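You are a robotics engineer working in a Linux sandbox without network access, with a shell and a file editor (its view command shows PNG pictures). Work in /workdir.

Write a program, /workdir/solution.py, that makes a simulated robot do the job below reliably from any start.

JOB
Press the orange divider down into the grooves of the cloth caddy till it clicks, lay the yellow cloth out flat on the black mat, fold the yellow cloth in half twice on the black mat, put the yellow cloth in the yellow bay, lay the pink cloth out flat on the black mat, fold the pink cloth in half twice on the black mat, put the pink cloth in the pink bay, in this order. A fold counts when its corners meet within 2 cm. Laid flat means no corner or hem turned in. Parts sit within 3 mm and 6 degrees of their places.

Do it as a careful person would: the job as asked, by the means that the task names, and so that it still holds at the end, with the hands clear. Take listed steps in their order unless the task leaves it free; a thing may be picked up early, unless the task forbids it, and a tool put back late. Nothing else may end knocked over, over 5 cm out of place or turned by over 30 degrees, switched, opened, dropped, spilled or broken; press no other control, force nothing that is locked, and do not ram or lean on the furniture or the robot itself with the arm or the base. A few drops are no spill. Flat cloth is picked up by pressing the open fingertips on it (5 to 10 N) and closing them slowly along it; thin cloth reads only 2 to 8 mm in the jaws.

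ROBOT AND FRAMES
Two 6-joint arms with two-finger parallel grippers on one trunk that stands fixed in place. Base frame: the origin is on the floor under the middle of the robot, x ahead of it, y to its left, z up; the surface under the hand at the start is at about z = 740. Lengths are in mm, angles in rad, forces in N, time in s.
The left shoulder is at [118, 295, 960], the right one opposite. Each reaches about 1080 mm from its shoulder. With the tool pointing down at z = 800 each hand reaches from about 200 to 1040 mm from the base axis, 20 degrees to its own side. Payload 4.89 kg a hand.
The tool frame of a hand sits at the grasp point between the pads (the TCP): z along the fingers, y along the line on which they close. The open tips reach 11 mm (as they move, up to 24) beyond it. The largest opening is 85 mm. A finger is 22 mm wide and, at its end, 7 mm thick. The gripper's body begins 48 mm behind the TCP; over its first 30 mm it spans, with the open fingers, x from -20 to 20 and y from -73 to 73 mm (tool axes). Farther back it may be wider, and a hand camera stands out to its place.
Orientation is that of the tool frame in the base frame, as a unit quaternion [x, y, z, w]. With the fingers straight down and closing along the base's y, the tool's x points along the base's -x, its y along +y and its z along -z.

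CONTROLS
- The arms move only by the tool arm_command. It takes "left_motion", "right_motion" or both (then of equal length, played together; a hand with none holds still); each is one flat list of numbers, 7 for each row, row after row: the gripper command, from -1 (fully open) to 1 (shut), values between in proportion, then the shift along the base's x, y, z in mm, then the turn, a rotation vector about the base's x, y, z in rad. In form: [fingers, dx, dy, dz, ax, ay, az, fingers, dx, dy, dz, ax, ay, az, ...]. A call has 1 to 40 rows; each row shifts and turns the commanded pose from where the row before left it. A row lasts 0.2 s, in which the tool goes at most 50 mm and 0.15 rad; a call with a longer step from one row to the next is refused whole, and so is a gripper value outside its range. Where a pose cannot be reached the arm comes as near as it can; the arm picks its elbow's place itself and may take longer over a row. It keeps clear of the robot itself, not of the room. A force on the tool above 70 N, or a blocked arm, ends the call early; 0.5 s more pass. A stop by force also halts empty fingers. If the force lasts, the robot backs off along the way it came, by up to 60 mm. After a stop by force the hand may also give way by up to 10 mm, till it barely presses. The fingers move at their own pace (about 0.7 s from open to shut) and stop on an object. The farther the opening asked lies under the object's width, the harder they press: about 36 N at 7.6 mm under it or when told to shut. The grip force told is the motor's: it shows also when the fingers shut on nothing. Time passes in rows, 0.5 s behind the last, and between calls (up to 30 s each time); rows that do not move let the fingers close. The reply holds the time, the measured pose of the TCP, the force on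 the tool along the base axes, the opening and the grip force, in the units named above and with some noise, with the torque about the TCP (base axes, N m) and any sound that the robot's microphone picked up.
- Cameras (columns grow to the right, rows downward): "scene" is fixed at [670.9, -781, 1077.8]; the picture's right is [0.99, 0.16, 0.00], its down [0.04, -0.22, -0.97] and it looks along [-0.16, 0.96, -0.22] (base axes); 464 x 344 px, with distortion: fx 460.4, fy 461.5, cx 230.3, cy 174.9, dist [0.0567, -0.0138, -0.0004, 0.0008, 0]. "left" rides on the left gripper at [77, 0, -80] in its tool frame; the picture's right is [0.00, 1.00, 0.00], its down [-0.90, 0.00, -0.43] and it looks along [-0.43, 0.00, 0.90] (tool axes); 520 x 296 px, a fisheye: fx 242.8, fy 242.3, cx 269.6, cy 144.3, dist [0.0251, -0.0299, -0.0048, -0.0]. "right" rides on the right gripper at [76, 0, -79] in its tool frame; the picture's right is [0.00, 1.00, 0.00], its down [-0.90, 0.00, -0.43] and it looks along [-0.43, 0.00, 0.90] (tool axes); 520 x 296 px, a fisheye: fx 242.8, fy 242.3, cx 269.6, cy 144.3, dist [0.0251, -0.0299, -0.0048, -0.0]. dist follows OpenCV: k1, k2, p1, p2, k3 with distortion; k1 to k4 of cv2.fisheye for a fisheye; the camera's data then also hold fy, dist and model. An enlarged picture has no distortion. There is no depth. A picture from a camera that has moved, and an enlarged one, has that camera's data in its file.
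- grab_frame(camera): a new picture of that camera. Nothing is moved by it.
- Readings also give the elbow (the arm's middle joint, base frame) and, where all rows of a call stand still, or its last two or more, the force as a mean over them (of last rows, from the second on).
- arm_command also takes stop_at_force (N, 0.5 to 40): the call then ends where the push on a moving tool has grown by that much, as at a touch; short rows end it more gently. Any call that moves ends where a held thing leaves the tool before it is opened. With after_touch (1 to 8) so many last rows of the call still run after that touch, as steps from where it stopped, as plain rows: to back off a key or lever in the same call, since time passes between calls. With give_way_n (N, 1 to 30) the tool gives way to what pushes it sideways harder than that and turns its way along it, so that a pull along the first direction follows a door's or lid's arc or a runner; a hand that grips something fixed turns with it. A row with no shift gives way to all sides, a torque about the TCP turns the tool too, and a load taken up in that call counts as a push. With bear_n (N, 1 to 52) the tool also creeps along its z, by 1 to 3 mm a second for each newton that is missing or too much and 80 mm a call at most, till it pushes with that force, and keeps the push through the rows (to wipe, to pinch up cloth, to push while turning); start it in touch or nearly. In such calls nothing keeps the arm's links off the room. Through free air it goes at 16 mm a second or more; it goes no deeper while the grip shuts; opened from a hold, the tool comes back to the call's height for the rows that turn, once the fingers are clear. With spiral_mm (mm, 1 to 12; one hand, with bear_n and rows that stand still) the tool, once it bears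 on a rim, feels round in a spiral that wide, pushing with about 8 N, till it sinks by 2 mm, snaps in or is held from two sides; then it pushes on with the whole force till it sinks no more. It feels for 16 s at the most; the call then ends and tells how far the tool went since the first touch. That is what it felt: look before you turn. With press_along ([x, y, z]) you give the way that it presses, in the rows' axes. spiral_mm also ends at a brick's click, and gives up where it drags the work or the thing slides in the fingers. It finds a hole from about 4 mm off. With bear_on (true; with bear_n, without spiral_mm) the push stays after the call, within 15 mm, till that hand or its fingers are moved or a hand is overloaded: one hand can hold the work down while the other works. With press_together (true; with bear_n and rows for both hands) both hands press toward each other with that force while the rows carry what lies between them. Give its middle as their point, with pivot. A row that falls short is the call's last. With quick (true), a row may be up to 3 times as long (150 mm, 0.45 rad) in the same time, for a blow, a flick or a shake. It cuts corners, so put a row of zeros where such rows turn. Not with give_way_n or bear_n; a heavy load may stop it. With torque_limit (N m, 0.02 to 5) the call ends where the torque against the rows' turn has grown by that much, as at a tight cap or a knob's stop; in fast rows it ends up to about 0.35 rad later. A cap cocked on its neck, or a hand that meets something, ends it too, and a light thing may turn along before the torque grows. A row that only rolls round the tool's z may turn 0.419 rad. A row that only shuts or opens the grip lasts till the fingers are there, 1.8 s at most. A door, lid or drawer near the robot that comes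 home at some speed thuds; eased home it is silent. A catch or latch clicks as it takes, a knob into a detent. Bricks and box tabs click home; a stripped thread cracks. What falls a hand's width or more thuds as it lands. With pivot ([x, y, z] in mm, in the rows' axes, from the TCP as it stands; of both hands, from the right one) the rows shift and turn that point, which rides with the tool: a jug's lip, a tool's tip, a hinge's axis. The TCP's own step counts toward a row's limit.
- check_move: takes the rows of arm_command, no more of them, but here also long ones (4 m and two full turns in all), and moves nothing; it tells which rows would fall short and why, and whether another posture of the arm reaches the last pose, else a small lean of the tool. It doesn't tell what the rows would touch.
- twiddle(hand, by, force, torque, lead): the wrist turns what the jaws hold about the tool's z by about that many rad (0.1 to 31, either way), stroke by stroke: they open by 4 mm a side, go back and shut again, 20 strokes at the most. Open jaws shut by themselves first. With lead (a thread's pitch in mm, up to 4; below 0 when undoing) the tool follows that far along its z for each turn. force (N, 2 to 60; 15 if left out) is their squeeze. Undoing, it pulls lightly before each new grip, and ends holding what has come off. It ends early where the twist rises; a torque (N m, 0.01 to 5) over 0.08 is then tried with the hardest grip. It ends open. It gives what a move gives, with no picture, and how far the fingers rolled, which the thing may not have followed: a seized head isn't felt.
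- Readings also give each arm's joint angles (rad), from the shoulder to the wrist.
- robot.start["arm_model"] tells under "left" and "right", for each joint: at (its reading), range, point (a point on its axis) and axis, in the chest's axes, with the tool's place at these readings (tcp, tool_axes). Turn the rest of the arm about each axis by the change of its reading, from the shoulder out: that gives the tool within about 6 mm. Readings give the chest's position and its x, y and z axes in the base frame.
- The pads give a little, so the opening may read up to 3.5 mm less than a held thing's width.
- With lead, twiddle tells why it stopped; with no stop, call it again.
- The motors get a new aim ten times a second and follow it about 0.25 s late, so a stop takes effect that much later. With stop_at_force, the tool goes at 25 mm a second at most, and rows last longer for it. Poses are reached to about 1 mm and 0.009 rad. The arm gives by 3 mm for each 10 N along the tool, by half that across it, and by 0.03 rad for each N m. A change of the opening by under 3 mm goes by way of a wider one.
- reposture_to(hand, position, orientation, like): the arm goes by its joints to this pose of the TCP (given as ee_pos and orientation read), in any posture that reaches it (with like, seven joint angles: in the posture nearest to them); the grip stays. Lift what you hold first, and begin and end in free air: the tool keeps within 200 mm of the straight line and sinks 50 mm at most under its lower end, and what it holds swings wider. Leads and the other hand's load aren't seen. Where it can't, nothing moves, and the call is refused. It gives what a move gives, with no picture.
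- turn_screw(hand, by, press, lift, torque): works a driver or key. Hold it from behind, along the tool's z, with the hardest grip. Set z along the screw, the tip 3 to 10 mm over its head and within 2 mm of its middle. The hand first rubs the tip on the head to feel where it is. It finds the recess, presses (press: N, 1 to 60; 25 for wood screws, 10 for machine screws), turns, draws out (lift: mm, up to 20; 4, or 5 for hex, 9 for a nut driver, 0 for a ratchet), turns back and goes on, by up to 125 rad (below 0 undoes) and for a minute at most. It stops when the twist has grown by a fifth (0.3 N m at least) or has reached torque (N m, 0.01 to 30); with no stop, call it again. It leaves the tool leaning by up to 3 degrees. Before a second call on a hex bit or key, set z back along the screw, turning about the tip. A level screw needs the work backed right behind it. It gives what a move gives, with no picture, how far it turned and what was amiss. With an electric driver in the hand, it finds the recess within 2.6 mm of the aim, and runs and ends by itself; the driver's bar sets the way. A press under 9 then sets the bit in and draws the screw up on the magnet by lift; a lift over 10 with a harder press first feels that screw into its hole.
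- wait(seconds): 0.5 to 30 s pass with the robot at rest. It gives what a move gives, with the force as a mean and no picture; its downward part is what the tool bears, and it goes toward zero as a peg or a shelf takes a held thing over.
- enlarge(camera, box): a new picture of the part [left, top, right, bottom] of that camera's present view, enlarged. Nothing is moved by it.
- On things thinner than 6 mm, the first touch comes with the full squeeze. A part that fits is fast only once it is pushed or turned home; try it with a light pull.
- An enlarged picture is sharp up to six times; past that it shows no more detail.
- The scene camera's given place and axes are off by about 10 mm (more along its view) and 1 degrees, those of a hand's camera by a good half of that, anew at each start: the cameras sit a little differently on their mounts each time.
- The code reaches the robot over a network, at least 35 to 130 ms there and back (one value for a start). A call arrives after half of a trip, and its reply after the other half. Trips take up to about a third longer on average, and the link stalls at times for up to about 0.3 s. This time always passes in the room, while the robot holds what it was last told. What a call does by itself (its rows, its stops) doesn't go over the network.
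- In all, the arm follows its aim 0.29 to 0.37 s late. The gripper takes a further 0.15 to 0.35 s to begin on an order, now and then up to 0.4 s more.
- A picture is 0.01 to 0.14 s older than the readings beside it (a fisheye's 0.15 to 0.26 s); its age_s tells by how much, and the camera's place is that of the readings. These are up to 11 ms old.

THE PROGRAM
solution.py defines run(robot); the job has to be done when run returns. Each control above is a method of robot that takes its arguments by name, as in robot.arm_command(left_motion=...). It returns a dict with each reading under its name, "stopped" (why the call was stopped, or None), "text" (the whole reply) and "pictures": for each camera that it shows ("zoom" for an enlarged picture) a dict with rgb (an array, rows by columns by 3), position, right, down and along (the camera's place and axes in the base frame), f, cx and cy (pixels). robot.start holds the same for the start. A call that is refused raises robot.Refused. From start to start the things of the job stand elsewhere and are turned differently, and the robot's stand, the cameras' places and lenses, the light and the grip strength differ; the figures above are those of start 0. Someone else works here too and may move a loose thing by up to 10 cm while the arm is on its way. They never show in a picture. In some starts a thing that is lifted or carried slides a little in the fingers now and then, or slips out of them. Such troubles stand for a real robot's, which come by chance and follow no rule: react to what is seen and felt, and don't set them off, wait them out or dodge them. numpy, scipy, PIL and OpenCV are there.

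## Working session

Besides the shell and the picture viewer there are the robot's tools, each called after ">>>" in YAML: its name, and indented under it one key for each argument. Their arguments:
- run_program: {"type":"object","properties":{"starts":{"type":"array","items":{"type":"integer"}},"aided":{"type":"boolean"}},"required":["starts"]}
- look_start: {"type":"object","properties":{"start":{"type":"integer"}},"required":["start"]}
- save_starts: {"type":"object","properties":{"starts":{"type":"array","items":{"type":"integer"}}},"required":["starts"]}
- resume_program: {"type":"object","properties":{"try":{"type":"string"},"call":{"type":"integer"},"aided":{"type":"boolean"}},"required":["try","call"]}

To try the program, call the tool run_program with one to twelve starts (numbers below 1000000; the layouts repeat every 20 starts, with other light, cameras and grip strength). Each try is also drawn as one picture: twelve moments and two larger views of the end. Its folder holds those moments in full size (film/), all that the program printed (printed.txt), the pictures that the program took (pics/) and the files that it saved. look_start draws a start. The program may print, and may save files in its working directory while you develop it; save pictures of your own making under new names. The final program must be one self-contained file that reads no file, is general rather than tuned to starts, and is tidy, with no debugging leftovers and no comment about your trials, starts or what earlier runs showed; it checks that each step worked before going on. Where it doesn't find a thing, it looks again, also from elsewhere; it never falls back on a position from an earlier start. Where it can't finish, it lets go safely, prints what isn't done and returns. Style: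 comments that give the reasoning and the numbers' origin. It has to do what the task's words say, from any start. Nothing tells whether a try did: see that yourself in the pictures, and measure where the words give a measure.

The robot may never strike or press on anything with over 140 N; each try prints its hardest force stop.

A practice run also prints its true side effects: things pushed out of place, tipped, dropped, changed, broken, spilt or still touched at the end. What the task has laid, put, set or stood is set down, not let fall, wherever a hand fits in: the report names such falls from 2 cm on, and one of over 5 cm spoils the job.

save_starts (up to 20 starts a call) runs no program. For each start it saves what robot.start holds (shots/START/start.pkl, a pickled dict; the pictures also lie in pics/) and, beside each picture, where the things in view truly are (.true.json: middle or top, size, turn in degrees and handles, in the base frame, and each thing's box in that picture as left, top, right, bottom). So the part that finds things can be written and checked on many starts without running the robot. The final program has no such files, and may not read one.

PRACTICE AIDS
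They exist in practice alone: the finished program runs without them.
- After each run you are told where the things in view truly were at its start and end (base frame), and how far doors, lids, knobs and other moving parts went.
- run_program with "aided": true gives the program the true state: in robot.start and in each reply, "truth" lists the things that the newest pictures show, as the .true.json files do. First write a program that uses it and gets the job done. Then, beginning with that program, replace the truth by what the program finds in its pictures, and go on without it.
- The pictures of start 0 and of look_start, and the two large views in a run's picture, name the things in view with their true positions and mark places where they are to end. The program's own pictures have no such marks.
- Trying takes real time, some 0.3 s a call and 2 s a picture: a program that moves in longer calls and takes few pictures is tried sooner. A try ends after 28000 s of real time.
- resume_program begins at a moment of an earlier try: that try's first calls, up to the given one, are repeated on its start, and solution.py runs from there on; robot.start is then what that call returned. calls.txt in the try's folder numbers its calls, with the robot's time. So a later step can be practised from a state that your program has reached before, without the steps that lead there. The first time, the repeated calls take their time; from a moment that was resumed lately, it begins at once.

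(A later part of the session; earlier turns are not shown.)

View /workdir/dev/m.png

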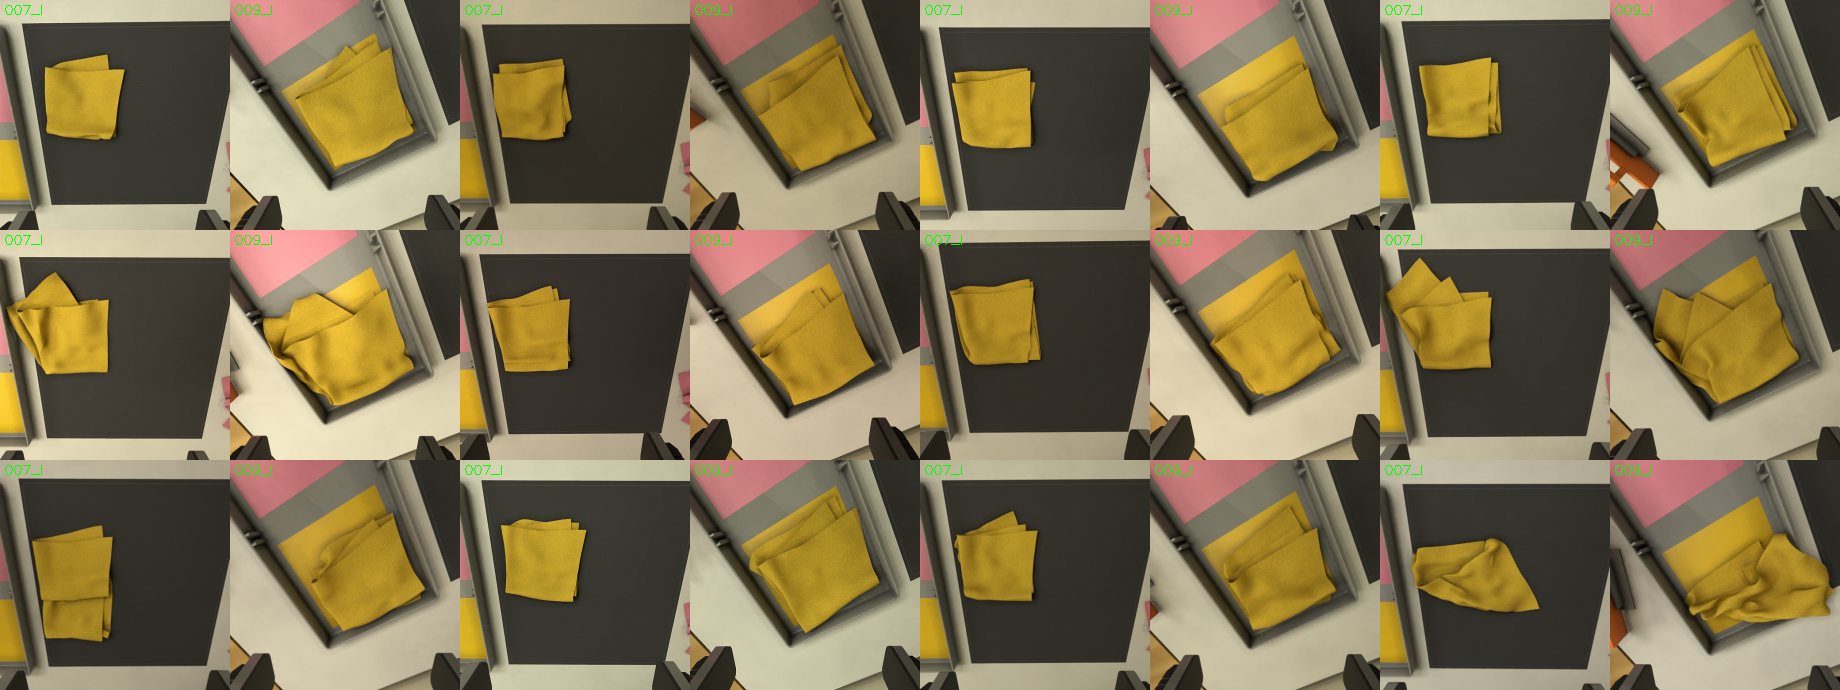

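```bash
cd /workdir/dev; ls -la . src; cat mk.sh res.sh tail.py; cat src/a_motion.py
```

```text
.:
total 14020
drwxr-xr-x 3 agent agent    4096 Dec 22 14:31 .
drwxr-xr-x 8 agent agent    4096 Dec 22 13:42 ..
-rw-r--r-- 1 agent agent    5662 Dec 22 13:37 base.py
-rw-r--r-- 1 agent agent    4673 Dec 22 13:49 dbg.py
-rw-r--r-- 1 agent agent    1521 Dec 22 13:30 e1.py
-rw-r--r-- 1 agent agent    2211 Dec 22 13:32 e2.py
-rw-r--r-- 1 agent agent    1240 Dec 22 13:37 e3.py
-rw-r--r-- 1 agent agent    1560 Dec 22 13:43 e4.py
-rw-r--r-- 1 agent agent    1335 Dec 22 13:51 e5.py
-rw-r--r-- 1 agent agent    2408 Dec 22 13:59 e6.py
-rw-r--r-- 1 agent agent    1539 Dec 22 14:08 e7.py
-rw-r--r-- 1 agent agent    2613 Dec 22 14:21 e8.py
-rw-r--r-- 1 agent agent    1731 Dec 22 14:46 e9.py
-rw-r--r-- 1 agent agent   28954 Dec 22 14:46 lib.py
-rw-r--r-- 1 agent agent 1668712 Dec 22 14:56 m.png
-rwxr-xr-x 1 agent agent     220 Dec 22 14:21 mk.sh
-rw-r--r-- 1 agent agent    1051 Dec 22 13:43 mont.py
-rwxr-xr-x 1 agent agent     329 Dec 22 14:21 res.sh
drwxr-xr-x 2 agent agent    4096 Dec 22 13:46 src
-rw-r--r-- 1 agent agent 2522160 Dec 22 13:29 starts0.png
-rw-r--r-- 1 agent agent 2505962 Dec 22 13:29 starts1.png
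-rw-r--r-- 1 agent agent 2481766 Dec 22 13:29 starts2.png
-rw-r--r-- 1 agent agent 2520030 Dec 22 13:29 starts3.png
-rw-r--r-- 1 agent agent 2505285 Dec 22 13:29 starts4.png
-rw-r--r-- 1 agent agent    1009 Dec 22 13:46 t1.py
-rw-r--r-- 1 agent agent    1913 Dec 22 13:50 t2.py
-rw-r--r-- 1 agent agent    1181 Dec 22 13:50 t3.py
-rw-r--r-- 1 agent agent     335 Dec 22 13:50 t4.py
-rw-r--r-- 1 agent agent    1569 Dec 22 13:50 t5.py
-rw-r--r-- 1 agent agent     166 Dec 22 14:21 tail.py
-rw-r--r-- 1 agent agent    7484 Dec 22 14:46 x.py

src:
total 40
drwxr-xr-x 2 agent agent 4096 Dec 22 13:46 .
drwxr-xr-x 3 agent agent 4096 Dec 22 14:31 ..
-rw-r--r-- 1 agent agent 8664 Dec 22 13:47 a_motion.py
-rw-r--r-- 1 agent agent 7180 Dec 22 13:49 b_camera.py
-rw-r--r-- 1 agent agent 8437 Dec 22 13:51 c_survey.py
#!/bin/bash
# usage: mk.sh experiment.py  -> builds a development solution.py and lib.py
cd /workdir/dev
cat src/*.py dbg.py > lib.py
cat lib.py "$@" tail.py > ../solution.py
python3 -m py_compile ../solution.py && date
#!/bin/bash
# res.sh run  -> short results
for d in $(ls -d /workdir/runs/$1_* | sort -V); do echo "= ${d##*start}" $(grep -E "^(VARIANT|RESULT|TROUBLE|PINCH|CRASH)" $d/log.txt | sed 's/\.0\b//g; s/RESULT//; s/; the commanded.*//; s/stopped in row//; s/: the held thing left the tool/ lost/; s/, /,/g' | cut -c1-${2:-100}); done

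_run = run
def run(robot):
    try: _run(robot)
    except Exception as e:
        import traceback
        log("CRASH", repr(e)[:200]); log(traceback.format_exc())
import itertools
import math
from collections import namedtuple

import cv2
import numpy as np
from scipy import ndimage
from scipy.optimize import least_squares
from scipy.spatial.transform import Rotation

# ----------------------------------------------------------------------------------------------
# Geometry
# ----------------------------------------------------------------------------------------------

HANDS = ("left", "right")
UP = np.array([0.0, 0.0, 1.0])
WIDE_OPEN = 85.0
Pose = namedtuple("Pose", "p R")      # the TCP, and the tool's axes as the columns of a matrix


class Trouble(Exception):
    """A step went wrong; the caller looks again and repeats it, or gives up."""


def unit(v):
    return np.asarray(v, float) / (np.linalg.norm(v) + 1e-12)


def toward(angle):
    return np.array([math.cos(angle), math.sin(angle)])


def heading(v):
    return math.atan2(v[1], v[0])


def across(v):
    """The level vector v turned a quarter turn to the left."""
    return np.array([-v[1], v[0]], float)


def wrap(angle, period=2 * math.pi):
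    return (angle + period / 2) % period - period / 2


def at_height(xy, z):
    xy = np.asarray(xy, float)[..., :2]
    return np.concatenate([xy, np.full(xy.shape[:-1] + (1,), float(z))], axis=-1)


def turn(vector):
    return Rotation.from_rotvec(vector).as_matrix()


def leaning(lean):
    """The turn that swings downward fingers toward the level vector lean, by its length in rad."""
    return turn([lean[1], -lean[0], 0.0])


def tool_axes(yaw, lean=(0.0, 0.0)):
    """Fingers down with the camera looking toward yaw and the jaws closing across it, then leant."""
    return leaning(lean) @ turn(yaw * UP) @ np.diag([-1.0, 1.0, -1.0])


def raised(pose, by):
    return Pose(pose.p + by * UP, pose.R)


def tip_reach(opening):
    """How far the fingertips stand beyond the TCP.

    They swing on 57 mm links, from 11 mm when wide open to 24 mm when nearly shut."""
    sine = opening / 114.0 - 0.087
    return 11.0 + 53.7 * (math.sqrt(1 - sine * sine) - 0.7525)


def tip_pose(point, R, opening=0.0):
    """The pose that puts the middle of the fingertips over a point, their lowest edge at its height."""
    # A tip is 22 mm wide and 7 mm thick, so one of its edges hangs lower when the tool leans.
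    droop = 11.0 * abs(R[2, 0]) + (opening / 2 + 7.0) * abs(R[2, 1])
    return Pose(np.asarray(point, float) + droop * UP - tip_reach(opening) * R[:, 2], R)


# ----------------------------------------------------------------------------------------------
# Arms
# ----------------------------------------------------------------------------------------------

class Arms:
    """Moves one or both hands through poses, and keeps the latest readings."""

    ROW_TIME, ROW_TURN, MOST_ROWS = 0.2, 0.14, 40       # just inside arm_command's limits

    def __init__(self, robot):
        self.robot = robot
        self.reading = robot.start
        self.model = robot.start["arm_model"]
        self.chest = np.array(robot.start["chest position"], float)
        self.aim = {hand: self.pose(hand) for hand in HANDS}
        self.opening = {hand: WIDE_OPEN for hand in HANDS}
        self.heard = []
        self.at_rest = True

    def pose(self, hand):
        return Pose(np.array(self.reading[hand + "_ee_pos"], float),
                    Rotation.from_quat(self.reading[hand + "_orientation"]).as_matrix())

    def tip(self, hand):
        p, R = self.pose(hand)
        return p + tip_reach(self.width(hand)) * R[:, 2]

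    def width(self, hand):
        return float(self.reading[hand + "_width"])

    def force(self, hand):
        return np.array(self.reading.get(hand + "_mean force", self.reading[hand + "_ft_force"]), float)

    def shoulder(self, hand):
        return self.chest + np.array(self.model[hand]["point"][0], float)

    def bearing(self, hand, point):
        """The heading from the arm's first axis to a point; the wrist rolls 2.7 rad either way of it."""
        return heading(np.asarray(point)[:2] - self.shoulder(hand)[:2])

    def slack(self, hand, pose):
        """How far the arm is from being stretched straight at a pose, in mm.

        Lengths from arm_model: upper arm 425, forearm 392, sideways offset 134, wrist link 100,
        and 242 from the wrist to the TCP."""
        fingers = pose.R[:, 2]
        wrist = pose.p - 242.0 * fingers - self.shoulder(hand)
        offset = math.asin(min(1.0, 134.0 / np.linalg.norm(wrist[:2])))
        ahead = toward(heading(wrist) + (offset if hand == "left" else -offset))
        link = unit(np.cross(fingers, at_height(across(ahead), 0)))
        return 817.0 - np.linalg.norm(wrist - 100.0 * link)

    def play(self, rows, **options):
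        """Sends rows, given as {hand: [(opening, shift, turn), ...]}; returns why it stopped, or None."""
        count = len(next(iter(rows.values())))
        for first in range(0, count, self.MOST_ROWS):
            motions = {}
            for hand, its_rows in rows.items():
                flat = []
                for opening, shift, spin in its_rows[first:first + self.MOST_ROWS]:
                    flat += [1 - 2 * opening / WIDE_OPEN, *shift, *spin]
                    self.aim[hand] = Pose(self.aim[hand].p + shift, turn(spin) @ self.aim[hand].R)
                    self.opening[hand] = opening
                motions[hand + "_motion"] = [float(value) for value in flat]
            self.at_rest = False
            try:
                self._keep(self.robot.arm_command(**motions, **options))
            finally:
                self._recover_aims(rows, forced=bool(options))
            if self.reading["stopped"]:
                return self.reading["stopped"]
        return None

    def settle(self):
        """Waits out the arm's lag and a picture's age, so that the next picture matches the readings."""
        if not self.at_rest:
            self._keep(self.robot.wait(seconds=0.6))
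            self.at_rest = True

    def _keep(self, reading):
        self.reading = reading
        if reading.get("heard"):
            self.heard.append(str(reading["heard"]))

    def _recover_aims(self, hands, forced):
        # Rows are steps from the commanded pose. Where the robot has changed that by itself, it is
        # found again from the measured pose and the arm's give: 0.3 mm/N along the tool, half across.
        for hand in hands:
            p, R = self.pose(hand)
            twist = Rotation.from_matrix(R @ self.aim[hand].R.T).magnitude()
            if forced or np.linalg.norm(p - self.aim[hand].p) > 2.5 or twist > 0.02:
                force = self.force(hand)
                if np.linalg.norm(force) > 3.0:                 # below that it is sensor noise
                    p = p - R @ (np.array([0.15, 0.15, 0.3]) * (R.T @ force))
                self.aim[hand] = Pose(p, R if twist > 0.02 else self.aim[hand].R)

    def rows_through(self, paths, speed, opening=None):
        """Rows that take the hands through their lists of poses in step with each other."""
        rows = {hand: [] for hand in paths}
        here = {hand: self.aim[hand] for hand in paths}
        for goals in zip(*paths.values()):
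            legs = {hand: (goal.p - here[hand].p, Rotation.from_matrix(goal.R @ here[hand].R.T).as_rotvec())
                    for hand, goal in zip(paths, goals)}
            count = max(max(1, math.ceil(np.linalg.norm(shift) / (speed * self.ROW_TIME)),
                            math.ceil(np.linalg.norm(spin) / self.ROW_TURN)) for shift, spin in legs.values())
            for hand, (shift, spin) in legs.items():
                jaws = self.opening[hand] if opening is None else opening
                rows[hand] += [(jaws, shift / count, spin / count)] * count
            here = dict(zip(paths, goals))
        return rows

    def follow(self, paths, speed=220.0, opening=None):
        """Moves through {hand: [pose, ...]} at speed mm/s and makes sure that the hands got there."""
        stopped = self.play(self.rows_through(paths, speed, opening))
        if stopped:
            raise Trouble(stopped)
        for hand, path in paths.items():
            if np.linalg.norm(self.pose(hand).p - path[-1].p) > 10.0:
                raise Trouble(f"the {hand} hand fell short of its goal")

    def go(self, goals, speed=220.0, opening=None):
        self.follow({hand: [goal] for hand, goal in goals.items()}, speed, opening)

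    def stand(self, hands, openings, **options):
        """Rows that move the fingers alone, through a list of openings."""
        zero = np.zeros(3)
        return self.play({hand: [(opening, zero, zero) for opening in openings] for hand in hands}, **options)
```

```bash
cd /workdir/dev; cat src/b_camera.py src/c_survey.py
```

```text
# ----------------------------------------------------------------------------------------------
# Cameras
# ----------------------------------------------------------------------------------------------

def told_axes(picture):
    return np.column_stack([picture[name] for name in ("right", "down", "along")])


class View:
    """A picture from a hand camera, with the geometry to go between its pixels and the base frame."""

    def __init__(self, picture, mount, tool, opening):
        self.picture, self.tool, self.opening = picture, tool, opening
        self.rgb = picture["rgb"]
        self.focal = np.array([picture["f"], picture.get("fy", picture["f"])], float)
        self.centre = np.array([picture["cx"], picture["cy"]], float)
        self.remount(mount)

    def remount(self, mount):
        """mount holds the way from the TCP to the camera (mm) and its twist (rad), in its told axes."""
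        self.mount, told = mount, told_axes(self.picture)
        self.place = self.tool.p + told @ mount[:3]
        self.axes = told @ turn(mount[3:])

    def pixels(self, points):
        local = (np.asarray(points, float) - self.place) @ self.axes
        side, depth = local[..., :2], local[..., 2:]
        if self.picture.get("model") != "fisheye":
            return self.centre + self.focal * side / np.maximum(depth, 1e-3)
        radius = np.linalg.norm(side, axis=-1, keepdims=True) + 1e-9
        angle = np.minimum(np.arctan2(radius, depth), 1.3)      # the lens law turns back beyond its rim
        law = 1 + sum(k * angle ** (2 * n + 2) for n, k in enumerate(self.picture["dist"]))
        return self.centre + self.focal * side * angle * law / radius

    def rays(self, pixels):
        """Lines of sight of an enlarged picture, which has no distortion."""
        return at_height((np.asarray(pixels, float) - self.centre) / self.focal, 1.0) @ self.axes.T

    def on_plane(self, pixels, z):
        rays = self.rays(pixels)
        return (self.place + rays * (z - self.place[2]) / rays[..., 2:])[..., :2]

    def unblocked(self):
        """The pixels that show the room rather than this hand's own gripper or the lens's rim."""
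        free = np.ones(self.rgb.shape[:2], np.uint8)
        half, tip = self.opening / 2, tip_reach(self.opening)
        # Boxes in the tool frame, a few mm larger than the fingers, their links and the body.
        boxes = [((-42, 42), (-45, 45), (-75, -42))]
        for side in (-1, 1):
            boxes.append(((-16, 16), (side * (half - 5), side * (half + 20)), (-30, tip + 5)))
            boxes.append(((-25, 25), (side * (half - 15), side * 80), (-75, tip - 32)))
        for box in boxes:
            corners = np.array(list(itertools.product(*(np.linspace(*span, 3) for span in box))))
            outline = np.clip(self.pixels(self.tool.p + corners @ self.tool.R.T), -9999, 9999)
            cv2.fillConvexPoly(free, cv2.convexHull(outline.astype(np.int32)), 0)
        if self.picture.get("model") == "fisheye":
            rows, columns = np.indices(free.shape)
            free[np.hypot(columns - self.centre[0], rows - self.centre[1]) > self.focal[0]] = 0
        return free > 0


class Plan:
    """A view redrawn as a map of a level plane: columns run along x and rows along y."""

    def __init__(self, view, z, middle, half, cell=1.0):
        self.view, self.z, self.cell = view, z, cell
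        self.origin = np.asarray(middle, float)[:2] - half
        count = int(2 * half / cell) + 1
        cells = np.stack(np.meshgrid(np.arange(count), np.arange(count)), axis=-1)
        source = view.pixels(at_height(self.points(cells), z)).astype(np.float32)
        self.rgb = cv2.remap(view.rgb, source, None, cv2.INTER_LINEAR)
        self.seen = cv2.remap(view.unblocked().astype(np.uint8) * 255, source, None, cv2.INTER_LINEAR) == 255

    def points(self, cells):
        return self.origin + self.cell * np.asarray(cells, float)

    def cells(self, points):
        return (np.asarray(points, float)[..., :2] - self.origin) / self.cell

    def sample(self, image, points):
        return sample(image, self.cells(points))


def sample(image, pixels):
    """An image's values between its pixels; zero outside it."""
    pixels = np.asarray(pixels, float)
    flat = pixels.reshape(-1, 2)
    values = ndimage.map_coordinates(np.asarray(image, np.float32), [flat[:, 1], flat[:, 0]], order=1)
    return values.reshape(pixels.shape[:-1])


class Eyes:
    """Takes pictures with the hand cameras."""

    # The open fingers hide the picture's lower part; the middle of the rest lies 13 degrees
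    # from the fingers' direction, so an upright hand looks down at that slant.
    SLANT = math.radians(13)

    def __init__(self, robot, arms):
        self.robot, self.arms = robot, arms
        self.mount, self.first = {}, {}
        for hand in HANDS:
            picture = robot.grab_frame(camera=hand)["pictures"][hand]
            way = told_axes(picture).T @ (picture["position"] - arms.pose(hand).p)
            self.mount[hand] = np.concatenate([way, np.zeros(3)])
            self.first[hand] = self._view(hand, picture)

    def _view(self, hand, picture):
        return View(picture, self.mount[hand], self.arms.pose(hand), self.arms.width(hand))

    def wide(self, hand):
        self.arms.settle()
        return self._view(hand, self.robot.grab_frame(camera=hand)["pictures"][hand])

    def expected(self, hand, tool):
        """The geometry of the whole fisheye view as it would be from a tool pose."""
        first = self.first[hand]
        swing = tool.R @ first.tool.R.T
        picture = dict(first.picture, **{name: swing @ first.picture[name] for name in ("right", "down", "along")})
        return View(picture, self.mount[hand], tool, self.arms.width(hand))

    def close_up(self, hand, points):
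        """An enlarged picture that takes in the given points."""
        self.arms.settle()
        whole = self.expected(hand, self.arms.pose(hand))
        pixels = whole.pixels(points)
        size = np.array(whole.rgb.shape[1::-1])
        # The enlarged picture is square and takes its scale from the box's width.
        side = np.minimum(max(np.ptp(pixels, axis=0).max(), 80), size)
        low = np.clip((pixels.min(axis=0) + pixels.max(axis=0) - side) / 2, 0, size - side)
        reply = self.robot.enlarge(camera=hand, box=[int(value) for value in (*low, *(low + side))])
        return self._view(hand, reply["pictures"]["zoom"])

    def pose_to_see(self, hand, point, yaw, distance, slant=SLANT):
        """The tool pose whose camera sees a point from that far, looking toward yaw and down at a slant."""
        R = tool_axes(yaw, (slant - self.SLANT) * toward(yaw))
        sight = at_height(math.sin(slant) * toward(yaw), -math.cos(slant))
        first = self.first[hand]
        return Pose(point - distance * sight - R @ first.tool.R.T @ (first.place - first.tool.p), R)


def square(middle, half, yaw=0.0):
    """The corners of a level square or rectangle, anticlockwise."""
    corners = np.array([[-1, -1], [1, -1], [1, 1], [-1, 1]]) * half
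    return np.asarray(middle, float)[:2] + corners @ np.array([toward(yaw), across(toward(yaw))])


# ----------------------------------------------------------------------------------------------
# Colours, the mat and the caddy
# ----------------------------------------------------------------------------------------------

TABLE_GUESS = 740.0     # from the task's words; the calibration measures it
# Hue (degrees), how far it may stray, and least saturation, once the table is made neutral grey.
# Bare wood has nearly the hue of the yellow, but a saturation of only 0.5.
COLOURS = {"yellow": (46, 12, 0.55), "pink": (-18, 20, 0.22), "orange": (21, 8, 0.5)}
Rectangle = namedtuple("Rectangle", "middle half yaw")


def neutral_colour(view):
    """The camera's colour cast. Most of what lies before the robot is white, grey or black."""
    plan = Plan(view, TABLE_GUESS, view.tool.p, 350, 5)
    rgb = plan.rgb[plan.seen].astype(float)
    rgb = rgb[(rgb.max(axis=1) < 250) & (rgb.min(axis=1) > 25)]
    return np.median(rgb / rgb.mean(axis=1, keepdims=True), axis=0)


def balanced(rgb, neutral):
    return cv2.GaussianBlur((rgb / neutral).astype(np.float32), (0, 0), 0.6)


def colour_mask(rgb, neutral, colour):
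    middle, stray, least = COLOURS[colour]
    hue, saturation, value = cv2.split(cv2.cvtColor(balanced(rgb, neutral), cv2.COLOR_RGB2HSV))
    return (np.abs(wrap(hue - middle, 360)) < stray) & (saturation > least) & (value > 20)


def colourfulness(rgb, neutral):
    return np.ptp(balanced(rgb, neutral), axis=2)


def blobs(mask, least):
    """The connected parts of a mask that have at least so many pixels, the largest first."""
    count, labels, stats, _ = cv2.connectedComponentsWithStats(mask.astype(np.uint8))
    sizes = stats[:, cv2.CC_STAT_AREA]
    return [labels == n for n in sorted(range(1, count), key=lambda n: -sizes[n]) if sizes[n] >= least]


def box_round(plan, mask):
    """The smallest rectangle round a mask, and the share of it that the mask fills."""
    middle, size, degrees = cv2.minAreaRect(np.argwhere(mask)[:, ::-1].astype(np.float32))
    size = np.array(size) + 1
    return Rectangle(plan.points(middle), size * plan.cell / 2, math.radians(degrees)), mask.sum() / size.prod()


def whole_table(view, z=TABLE_GUESS):
    return Plan(view, z, view.tool.p[:2] + [150, 0], 650, 3.0)


def spot_mat(view, neutral):
    """The black mat, roughly: a dark grey rectangle with room for a spread cloth."""
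    plan = whole_table(view)
    _, saturation, value = cv2.split(cv2.cvtColor(balanced(plan.rgb, neutral), cv2.COLOR_RGB2HSV))
    dark = plan.seen & (saturation < 0.2) & (value < 0.5 * np.percentile(value[plan.seen], 75))
    # Opening cuts off the narrow shadows that may join it.
    for blob in blobs(cv2.morphologyEx(dark.astype(np.uint8), cv2.MORPH_OPEN, np.ones((15, 15))), 9000):
        box, fill = box_round(plan, blob)
        if fill > 0.85 and 160 < box.half.min() and box.half.max() < 260:
            return box
    return None


def spot_bays(view, neutral):
    """The two bay floors, roughly: evenly coloured squares side by side, unlike the wrinkled cloths."""
    plan = whole_table(view)
    value = balanced(plan.rgb, neutral).max(axis=2)
    found = {"yellow": [], "pink": []}
    for colour, floors in found.items():
        for blob in blobs(colour_mask(plan.rgb, neutral, colour) & plan.seen, 1500):
            box, fill = box_round(plan, blob)
            inner = value[ndimage.binary_erosion(blob, iterations=4)]
            if fill > 0.88 and 55 < box.half.min() and box.half.max() < 100 and inner.std() < 0.08 * inner.mean():
                floors.append(box)
    for yellow, pink in itertools.product(found["yellow"], found["pink"]):
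        if abs(np.linalg.norm(yellow.middle - pink.middle) - 2 * Caddy.PATCH_OFFSET) < 30:
            return Caddy((yellow.middle + pink.middle) / 2, heading(yellow.middle - pink.middle))
    return None


class Caddy:
    """Where the caddy stands. Its axis points from the pink bay to the yellow one; the grooves lie across its middle."""

    HALF = np.array([198.0, 99.0])      # outside, along and across the axis
    FLOOR, RIM = 4.0, 40.0              # heights over the table
    BAY_OFFSET, BAY_HALF = 98.0, 94.0   # from the caddy's middle to a bay's middle; half a bay's inside
    PATCH_OFFSET, PATCH_HALF = 100.0, 80.0      # the same for the coloured patch on a bay's floor

    def __init__(self, middle, yaw):
        self.middle, self.yaw = np.asarray(middle, float), yaw

    def outward(self, colour):
        return toward(self.yaw) * (1 if colour == "yellow" else -1)

    def bay(self, colour):
        return self.middle + self.BAY_OFFSET * self.outward(colour)


def edge_pixels(view, image, box, z, search):
    """For each side of a level rectangle, the pixels near it where the image rises most going inward."""
    corners, free = square(*box), view.unblocked()
    offsets = np.arange(-search, search + 0.01, 0.25)
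    sides = []
    for start, end in zip(corners, np.roll(corners, -1, axis=0)):
        inward = across(unit(end - start))
        stations = start + np.linspace(0.08, 0.92, 30)[:, None] * (end - start)
        scans = view.pixels(at_height(stations[:, None] + offsets[:, None] * inward, z))
        rise = ndimage.gaussian_filter1d(sample(image, scans), 4, axis=1, order=1, mode="nearest")
        good = (sample(free, scans).min(axis=1) > 0.99) & (rise.max(axis=1) > 1.0)
        sides.append(scans[np.arange(len(scans)), rise.argmax(axis=1)][good])
    return sides


def edge_errors(view, sides, box, z):
    """How far those pixels, laid on the plane, miss the rectangle's sides, in mm."""
    corners = square(*box)
    return np.concatenate([(view.on_plane(pixels, z) - start) @ across(unit(end - start))
                           for pixels, start, end in zip(sides, corners, np.roll(corners, -1, axis=0))])


def fit_edges(views, images, layout, guess, z, calibrate):
    """Fits the level rectangles that layout(values) gives to their edges in views of one camera.

    With calibrate the camera's mount is fitted too: only the true one makes the edges fall in the
    same place from every side. Returns the values and the mount."""
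    def place_cameras(values):
        for view in views:
            view.remount(values[count:] if calibrate else view.mount)

    def errors(values):
        place_cameras(values)
        return np.concatenate([edge_errors(view, sides, box, z) for view, found in zip(views, edges)
                               for sides, box in zip(found, layout(values))])

    count = len(guess)
    values = np.concatenate([guess, views[0].mount if calibrate else []])
    for search in (19.0, 6.0, 3.0):     # first as wide as an uncalibrated camera may be off, then narrowly
        edges = [[edge_pixels(view, image, box, z, search) for box in layout(values)]
                 for view, image in zip(views, images)]
        if len(errors(values)) < 75 * len(views) * len(layout(values)):
            raise Trouble("too little of the outline is in sight")
        values = least_squares(errors, values, loss="cauchy", f_scale=search / 5, x_scale="jac", max_nfev=40).x
        misses = np.abs(errors(values))
    log("fit_edges", values, np.percentile(misses, [50, 85]))
    if np.percentile(misses, 85) > 1.5:
        raise Trouble("the outline does not fit")
    return values[:count], views[0].mount


def fit_mat(views, mat, table):
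    """The mat's exact place and the camera's mount, from views of the bare mat from several sides."""
    def layout(values):
        return [Rectangle(values[:2], values[2:4], values[4])]

    images = [-view.rgb.mean(axis=2) for view in views]
    values, mount = fit_edges(views, images, layout, [*mat.middle, *mat.half, mat.yaw], table, True)
    return layout(values)[0], mount


def fit_caddy(views, neutral, caddy, table):
    """The caddy's exact place from its floor patches; from three views or more also the camera's mount."""
    def layout(values):
        placed, scale = Caddy(values[:2], values[2]), values[3]
        return [Rectangle(placed.middle + scale * Caddy.PATCH_OFFSET * placed.outward(colour),
                          scale * Caddy.PATCH_HALF, placed.yaw) for colour in ("yellow", "pink")]

    images = [colourfulness(view.rgb, neutral) for view in views]
    values, mount = fit_edges(views, images, layout, [*caddy.middle, caddy.yaw, 1.0], table + Caddy.FLOOR,
                              len(views) >= 3)
    return Caddy(values[:2], values[2]), mount
```

```bash
cd /workdir/dev; cat dbg.py x.py e9.py
```

```text
# ---- development only ----
import time, pickle, os
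_L = [[436.7, 448.2, 1047.8], [493.1, 585.8, 988.6], [411.3, 499.3, 1044.5], [466.9, 559.4, 1011.8], [433.0, 485.6, 1080.8], [392.5, 511.4, 1013.6], [436.9, 638.6, 1019.3], [499.0, 604.6, 983.6], [450.2, 514.6, 1058.0], [343.8, 497.7, 1066.5], [420.5, 447.7, 1072.9], [453.5, 604.3, 989.5], [425.9, 505.8, 1071.2], [348.3, 521.9, 1087.3], [412.4, 475.4, 1016.3], [476.6, 524.7, 1040.1], [416.8, 522.2, 1000.6], [454.1, 486.3, 1071.6], [391.8, 445.6, 1076.5], [451.8, 513.0, 1087.0]]
_AM = {'left': {'point': [[60.0, 420.0, 0.0]]}, 'right': {'point': [[60.0, -420.0, 0.0]]}}

def start_index(robot):
    return int(np.argmin(np.linalg.norm(np.array(_L) - robot.start["left_ee_pos"], axis=1)))
_T0 = time.time()
TRUTH = {}
NAMES = ["yellow cloth"]
_N = [0]
_NOW = [0.0]
def fmt(v):
    if isinstance(v, (float, np.floating)): return f"{v:.2f}"
    if isinstance(v, np.ndarray): return str(np.round(v, 2 if np.abs(v).max(initial=0) < 10 else 1).tolist())
    return str(v)
def log(*a):
    with open("log.txt", "a") as f: f.write(" ".join(fmt(v) for v in a) + "\n")
def _note(r):
    for t in r.get("truth", []) or []:
        TRUTH[t["name"]] = t
        if t["name"] in NAMES:
            if "own_corners" in t: log("      TRUE", t["name"], np.array(t["own_corners"]).astype(int).tolist(), "top", int(t["top_z"]), "open", t["lies_open"], {k: v for k, v in t.items() if k not in ("name", "own_corners", "top_z", "lies_open", "corners")})
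            else: log("      TRUE", t["name"], t.get("centre"), t.get("yaw"), t.get("tilt"), t.get("foot_top_z"))
class Spy:
    def __init__(self, robot):
        self._r = robot; self.start = dict(robot.start); self.Refused = robot.Refused; self.n = 0
        if "left_ee_pos" not in self.start: self.start = dict(robot.wait(seconds=0.5)); self.n = 1
        self.start.setdefault("arm_model", _AM)
        _note(self.start)
    def __getattr__(self, name):
        fn = getattr(self._r, name)
        def call(**kw):
            self.n += 1
            try: r = fn(**kw)
            except self.Refused as e:
                log("    REFUSED", name, e); raise
            if "time_s" in r:
                _NOW[0] = r["time_s"]
                s = f"    #{self.n} [{r['time_s']:.0f}s real {time.time()-_T0:.0f}]"
                for h in HANDS:
                    if h + "_motion" in kw or kw.get("hand") == h:
                        s += f" {h[0].upper()} n={len(kw.get(h+'_motion',[]))//7} p={r[h+'_ee_pos']} F={r.get(h+'_mean force', r[h+'_ft_force'])} w={r[h+'_width']} g={r[h+'_gripper_force']}"
                ex = {k: v for k, v in r.items() if not (k.startswith(("left_", "right_", "left j", "right j", "chest", "stopped")) or k in ("text", "time_s", "truth", "pictures"))}
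                log(s, ("STOP " + r["stopped"][:130]) if r["stopped"] else "", ex or "")
            elif name == "check_move":
                if "every row" not in r["text"]: log("    check", r["text"][:200])
            else: _note(r)
            return r
        return call
_view0 = Eyes._view
def _view(self, hand, picture):
    v = _view0(self, hand, picture)
    os.makedirs("v", exist_ok=True)
    _N[0] += 1
    name = f"v/{_N[0]:03d}_{hand[0]}"
    cv2.imwrite(name + ".png", picture["rgb"][:, :, ::-1])
    pickle.dump(({k: x for k, x in picture.items() if k != "rgb"}, self.mount[hand].copy(), tuple(v.tool), v.opening, dict(TRUTH)), open(name + ".pkl", "wb"))
    log("    view", name)
    v.name = name
    return v
Eyes._view = _view
_SC = {}
def side(robot, P, half=200):
    if "p" not in _SC: _SC["p"] = robot.grab_frame(camera="scene")["pictures"]["scene"]
    pic = _SC["p"]
    d = np.array(P, float) - pic["position"]; z = d @ pic["along"]
    u, v = pic["cx"] + pic["f"] * (d @ pic["right"]) / z, pic["cy"] + pic["f"] * (d @ pic["down"]) / z
    r = half * pic["f"] / z
    try: rr = robot.enlarge(camera="scene", box=[int(max(0, u - r)), int(max(0, v - .74 * r)), int(min(464, u + r)), int(min(344, v + .74 * r))])
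    except robot.Refused: return
    _N[0] += 1
    os.makedirs("v", exist_ok=True)
    cv2.imwrite(f"v/{_N[0]:03d}_s.png", rr["pictures"]["zoom"]["rgb"][:, :, ::-1])
    log("    view", f"v/{_N[0]:03d}_s")
def load_view(path):
    path = path[:-4] if path.endswith((".png", ".pkl")) else path
    pic, mount, tool, opening, truth = pickle.load(open(path + ".pkl", "rb"))
    pic["rgb"] = cv2.imread(path + ".png")[:, :, ::-1].copy()
    if not mount.any(): mount = np.concatenate([told_axes(pic).T @ (pic["position"] - tool[0]), np.zeros(3)])
    v = View(pic, mount, Pose(*tool), opening); v.truth = truth; v.name = path; v.mount0 = mount
    return v

def touch_pose(point, R, opening=0.0):
    """low edge of the tips at the point"""
    p = tip_pose(point, R, opening)
    k = np.clip(R[2, 0] / 0.3, -1, 1)
    return Pose(p.p + at_height(7.0 * k * R[:2, 0], 0), R)

class X:
    """experiment helper"""
    def __init__(self, robot):
        self.k = start_index(robot) if "left_ee_pos" in robot.start else -1
        self.robot = robot = Spy(robot)
        self.arms = arms = Arms(robot); self.eyes = eyes = Eyes(robot, arms); self.table = 740.0
        self.mat = Rectangle(np.array([730., 330]), np.array([200., 200]), 0)
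        self.park = Pose(np.array([480, -60, 1000.]), tool_axes(0.8))
    def top(self, c=(698, 298), half=200, d=480, yaw=0.0):
        p, R = self.arms.aim["right"]
        self.arms.follow({"right": [Pose(np.array([p[0], min(p[1], 200), p[2]]), R), self.park]}, opening=85)
        self.arms.go({"left": self.eyes.pose_to_see("left", at_height(c, 740), yaw, d)}, opening=85)
        self.eyes.close_up("left", at_height(square(c, half), 740))
        return self.corners()
    def corners(self):
        return np.array(TRUTH[NAMES[0]]["own_corners"], float)[:, :2]
    def yaw_for(self, hand, c, closing):
        b = self.arms.bearing(hand, c)
        return b + wrap(heading(closing) - math.pi / 2 - b, math.pi)
    def slide(self, p, u, q, ut, force=6):
        a = self.arms
        dy = wrap(heading(ut) - heading(u))
        yaw = self.yaw_for("left", p, toward(heading(u) + dy / 2)) - dy / 2
        R0, R1 = tool_axes(yaw), tool_axes(yaw + dy)
        a.go({"left": tip_pose(at_height(p, 810), R0)}, opening=0)
        a.go({"left": tip_pose(at_height(p, 744), R0)}, speed=150)
        a.stand(["left"], [0] * 4, bear_n=force)
        z = a.aim["left"].p[2]
        a.play(a.rows_through({"left": [Pose(at_height(q, z), R1)]}, 110), bear_n=force)
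        a.go({"left": raised(a.aim["left"], 90)})
    def flatten(self, mid=(698, 298)):
        mid = np.array(mid, float)
        T = mid + 150 * np.array([[-1, 1], [-1, -1], [1, -1], [1, 1]])
        self.arms.go({"right": self.park})
        C = np.array([[554, 775], [554, 568], [705, 582], [712, 776.]])
        for n, i in enumerate((2, 1, 3, 0, 2, 1, 3)):
            if np.linalg.norm(C[i] - T[i]) < 6: continue
            u = unit([-0.76, 0.65]) if n == 0 else unit(C.mean(0) - C[i])
            ut = unit(mid - T[i])
            self.slide(C[i] + 16 * u, u, T[i] + 16 * ut, ut)
            self.robot.grab_frame(camera="left")
            C = self.corners()
        return C
    def pinch(self, grips, w, force=7, steps=3, z=0):
        a = self.arms
        a.follow({h: [touch_pose(at_height(xy, self.table + 80), R, w)] for h, (xy, R) in grips.items()}, opening=w)
        a.follow({h: [touch_pose(at_height(xy, self.table + 4 + z), R, w)] for h, (xy, R) in grips.items()}, speed=130)
        a.stand(list(grips), [w] * 5, bear_n=force, press_along=[0, 0, -1])
        a.stand(list(grips), list(np.linspace(w, 0, steps + 1)[1:]) + [0], bear_n=force, press_along=[0, 0, -1])
    def arc(self, p, R0, q, R1, height, release, n=16):
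        spin = Rotation.from_matrix(R1 @ R0.T).as_rotvec()
        out = []
        for t in np.linspace(0, 1, n + 1)[1:]:
            s = (1 - math.cos(math.pi * t)) / 2
            s = 0.5 * s + 0.5 * t
            out.append(tip_pose(at_height(p + s * (q - p), self.table + height * math.sin(math.pi * t) + release * t), turn(spin * t) @ R0))
        return out
    def side(self, P, half=230):
        side(self.robot, P, half)
    def loose(self, paths, speed=130):
        try: self.arms.follow(paths, speed=speed)
        except Trouble as e:
            log("TROUBLE", e)
            try: self.arms.go({h: p[-1] for h, p in paths.items()}, speed=speed)
            except Trouble as e: log("TROUBLE", e)
    def pinch2(self, grips, depth, w, force=7, steps=3, z=0, slack=1.0):
        """grips: {hand: (edge point, inward, yaw)}; depth = the inner finger's way in from the edge point"""
        a = self.arms
        P = lambda d, zz: {h: [tip_pose(at_height(c + d * u, self.table + zz), tool_axes(yaw), w)] for h, (c, u, yaw) in grips.items()}
        if len(grips) == 2: a.follow({"left": P(depth - w / 2, 110)["left"]})
        a.follow(P(depth - w / 2, 80), opening=w)
        a.follow(P(depth - w / 2, 3 + z), speed=130)
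        a.stand(list(grips), [w] * 5, bear_n=force)
        Z = np.zeros(3)
        rows = {h: [(w, at_height(u * slack * w / 4, 0), Z)] * 2 + [(w, Z, Z)] + [(o, Z, Z) for o in np.linspace(w, 0, steps + 1)[1:]] for h, (c, u, yaw) in grips.items()}
        a.play(rows, bear_n=force)
        log('PINCH', *[f'{a.width(h):.1f}/{a.reading[h + "_gripper_force"]:.0f}' for h in sorted(grips)])
    def fold(self, G, E, depth, w, release, over=0, height=100, z=0, wipe=True, steps=3, force=7, slack=1.0):
        """E: {hand: (target point, inward, yaw, lean)}"""
        a = self.arms
        self.pinch2(G, depth, w, z=z, steps=steps, force=force, slack=slack)
        paths = {}
        for h, (c, u, yaw) in G.items():
            c1, u1, yaw1, lean = E[h]
            paths[h] = self.arc(a.aim[h].p[:2], tool_axes(yaw), c1 + depth * u1 + over * unit(c1 - c), tool_axes(yaw1, lean), height, release)
        self.loose({h: p[:8] for h, p in paths.items()})
        self.eyes.wide("left")
        self.loose({h: p[8:] for h, p in paths.items()})
        self.eyes.wide("left")
        a.stand(list(G), [16])
        if wipe: self.loose({h: [Pose(a.aim[h].p - at_height(E[h][1] * (depth + 18), 0), a.aim[h].R)] for h in G}, speed=80)
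        a.go({h: raised(a.aim[h], 75) for h in G}, speed=150)
    def ridge(self, P, yaws, w, steps=1, force=7, z=0):
        a = self.arms
        pose = lambda h, zz: [tip_pose(at_height(P[h], self.table + zz), tool_axes(yaws[h]), w)]
        a.follow({"left": pose("left", 110)}, opening=w)
        a.follow({h: pose(h, 80) for h in P}, opening=w)
        a.follow({h: pose(h, 3 + z) for h in P}, speed=130)
        a.stand(list(P), [w] * 6, bear_n=force)
        t0 = _NOW[0]
        if steps > 0: a.stand(list(P), list(np.linspace(w, 0, steps + 1)[1:]), bear_n=force)
        else:
            os_ = np.linspace(w, 0, -steps + 1)
            a.play({h: [(o1, (tip_reach(o1) - tip_reach(o0) + .02) * UP, np.zeros(3)) for o0, o1 in zip(os_, os_[1:])] + [(0, np.zeros(3), np.zeros(3))] * 3 for h in P}, bear_n=force)
        log("PINCHt", int(_NOW[0] - t0))
        log('PINCH', *[f'{a.width(h):.1f}/{a.reading[h + "_gripper_force"]:.0f}' for h in sorted(P)])
        mid = sum(P.values()) / len(P)
        self.off = {h: P[h] - mid for h in P}; self.yaws = yaws
        return mid
    def carry(self, pts, speed=130):
        paths = {}
        for h in self.off:
            paths[h] = []
            for p in pts:
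                pt = at_height(np.array(p[:2]) + self.off[h], self.table + p[2])
                for lean in np.arange(0, .8, .05):
                    pose = tip_pose(pt, tool_axes(self.yaws[h], lean * toward(self.arms.bearing(h, pt))))
                    if self.arms.slack(h, pose) > 14: break
                paths[h].append(pose)
        self.loose(paths, speed)
    def letgo(self, w=40, up=90):
        a = self.arms
        a.stand(list(self.off), [w])
        self.loose({h: [raised(a.aim[h], up)] for h in self.off}, 110)

def axes_of(C):
    d1, d2 = unit(C[3] - C[1]), unit(C[2] - C[0])
    return unit(d1 + d2), unit(d1 - d2)
def spread(C):
    return int(max(np.linalg.norm(a - b) for a in C for b in C))

def run(robot):
    x = X(robot); a = x.arms; k = x.k
    w = [48, 58, 68][k % 3]
    steps, force = [(1, 7), (-8, 7), (-12, 10), (1, 10)][k // 3]
    o1 = [3, 6, 9, 6][k % 4]; o2 = [-6, -3, -6, -9][k % 4]; back = [0, 8, 16, 8][k % 4]
    log("VARIANT", w, steps, force, "o", o1, o2, back)
    x.flatten()
    C = x.top()
    q = math.pi / 2
    ex, ey = axes_of(C); e = C.mean(0) + o1 * ey
    m = x.ridge({"right": e - 131 * ex, "left": e + 137 * ex}, {"left": 0, "right": 0}, w, steps, force)
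    x.carry([(*m, 80), (m[0], 330, 160), (m[0], 390, 160)])
    x.eyes.wide("left")
    Z = lambda: np.array(TRUTH["yellow cloth"]["own_corners"])[:, 2]
    log("RESULT z", Z() - Z()[2])
    x.carry([(m[0], 320, 110), (m[0], 220, 25), (m[0], 170, 9)], 100)
    x.letgo()
    C = x.top()
    log("RESULT fold1", C[0] - C[1], C[3] - C[2])
    e = C.mean(0); ex = unit(C[2] + C[3] - C[0] - C[1]); ey = across(ex); e = e + o2 * ex
    m = x.ridge({"right": e - 135 * ey, "left": e - 17 * ey}, {"left": -q, "right": q}, w, steps, force, z=2)
    x.carry([(*m, 80), (640, m[1], 165), (510, m[1], 165)])
    x.eyes.wide("left")
    log("RESULT z", Z() - Z()[2])
    x.carry([(580, m[1], 110), (680, m[1], 28), (725, m[1], 12)], 100)
    x.letgo()
    C = x.top()
    log("RESULT fold2", C - C[2], spread(C))
    m = x.ridge({h: np.array([725 - back, m[1]]) + x.off[h] for h in HANDS}, x.yaws, w + 6, steps, force, z=6)
    x.carry([(680, m[1], 80), (640, m[1], 200)])
    x.eyes.wide("left")
    log("RESULT z", Z() - Z()[2], Z()[2])
    x.carry([(750, 0, 200), (750, 0, 150)])
    x.carry([(780, 0, 115), (845, 0, 48), (878, 0, 18)], 70)
    x.letgo(30, 70)
    C = x.top((828, 0), 120, 330, -.5)
    log("RESULT bay", C - C[2], spread(C))
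```

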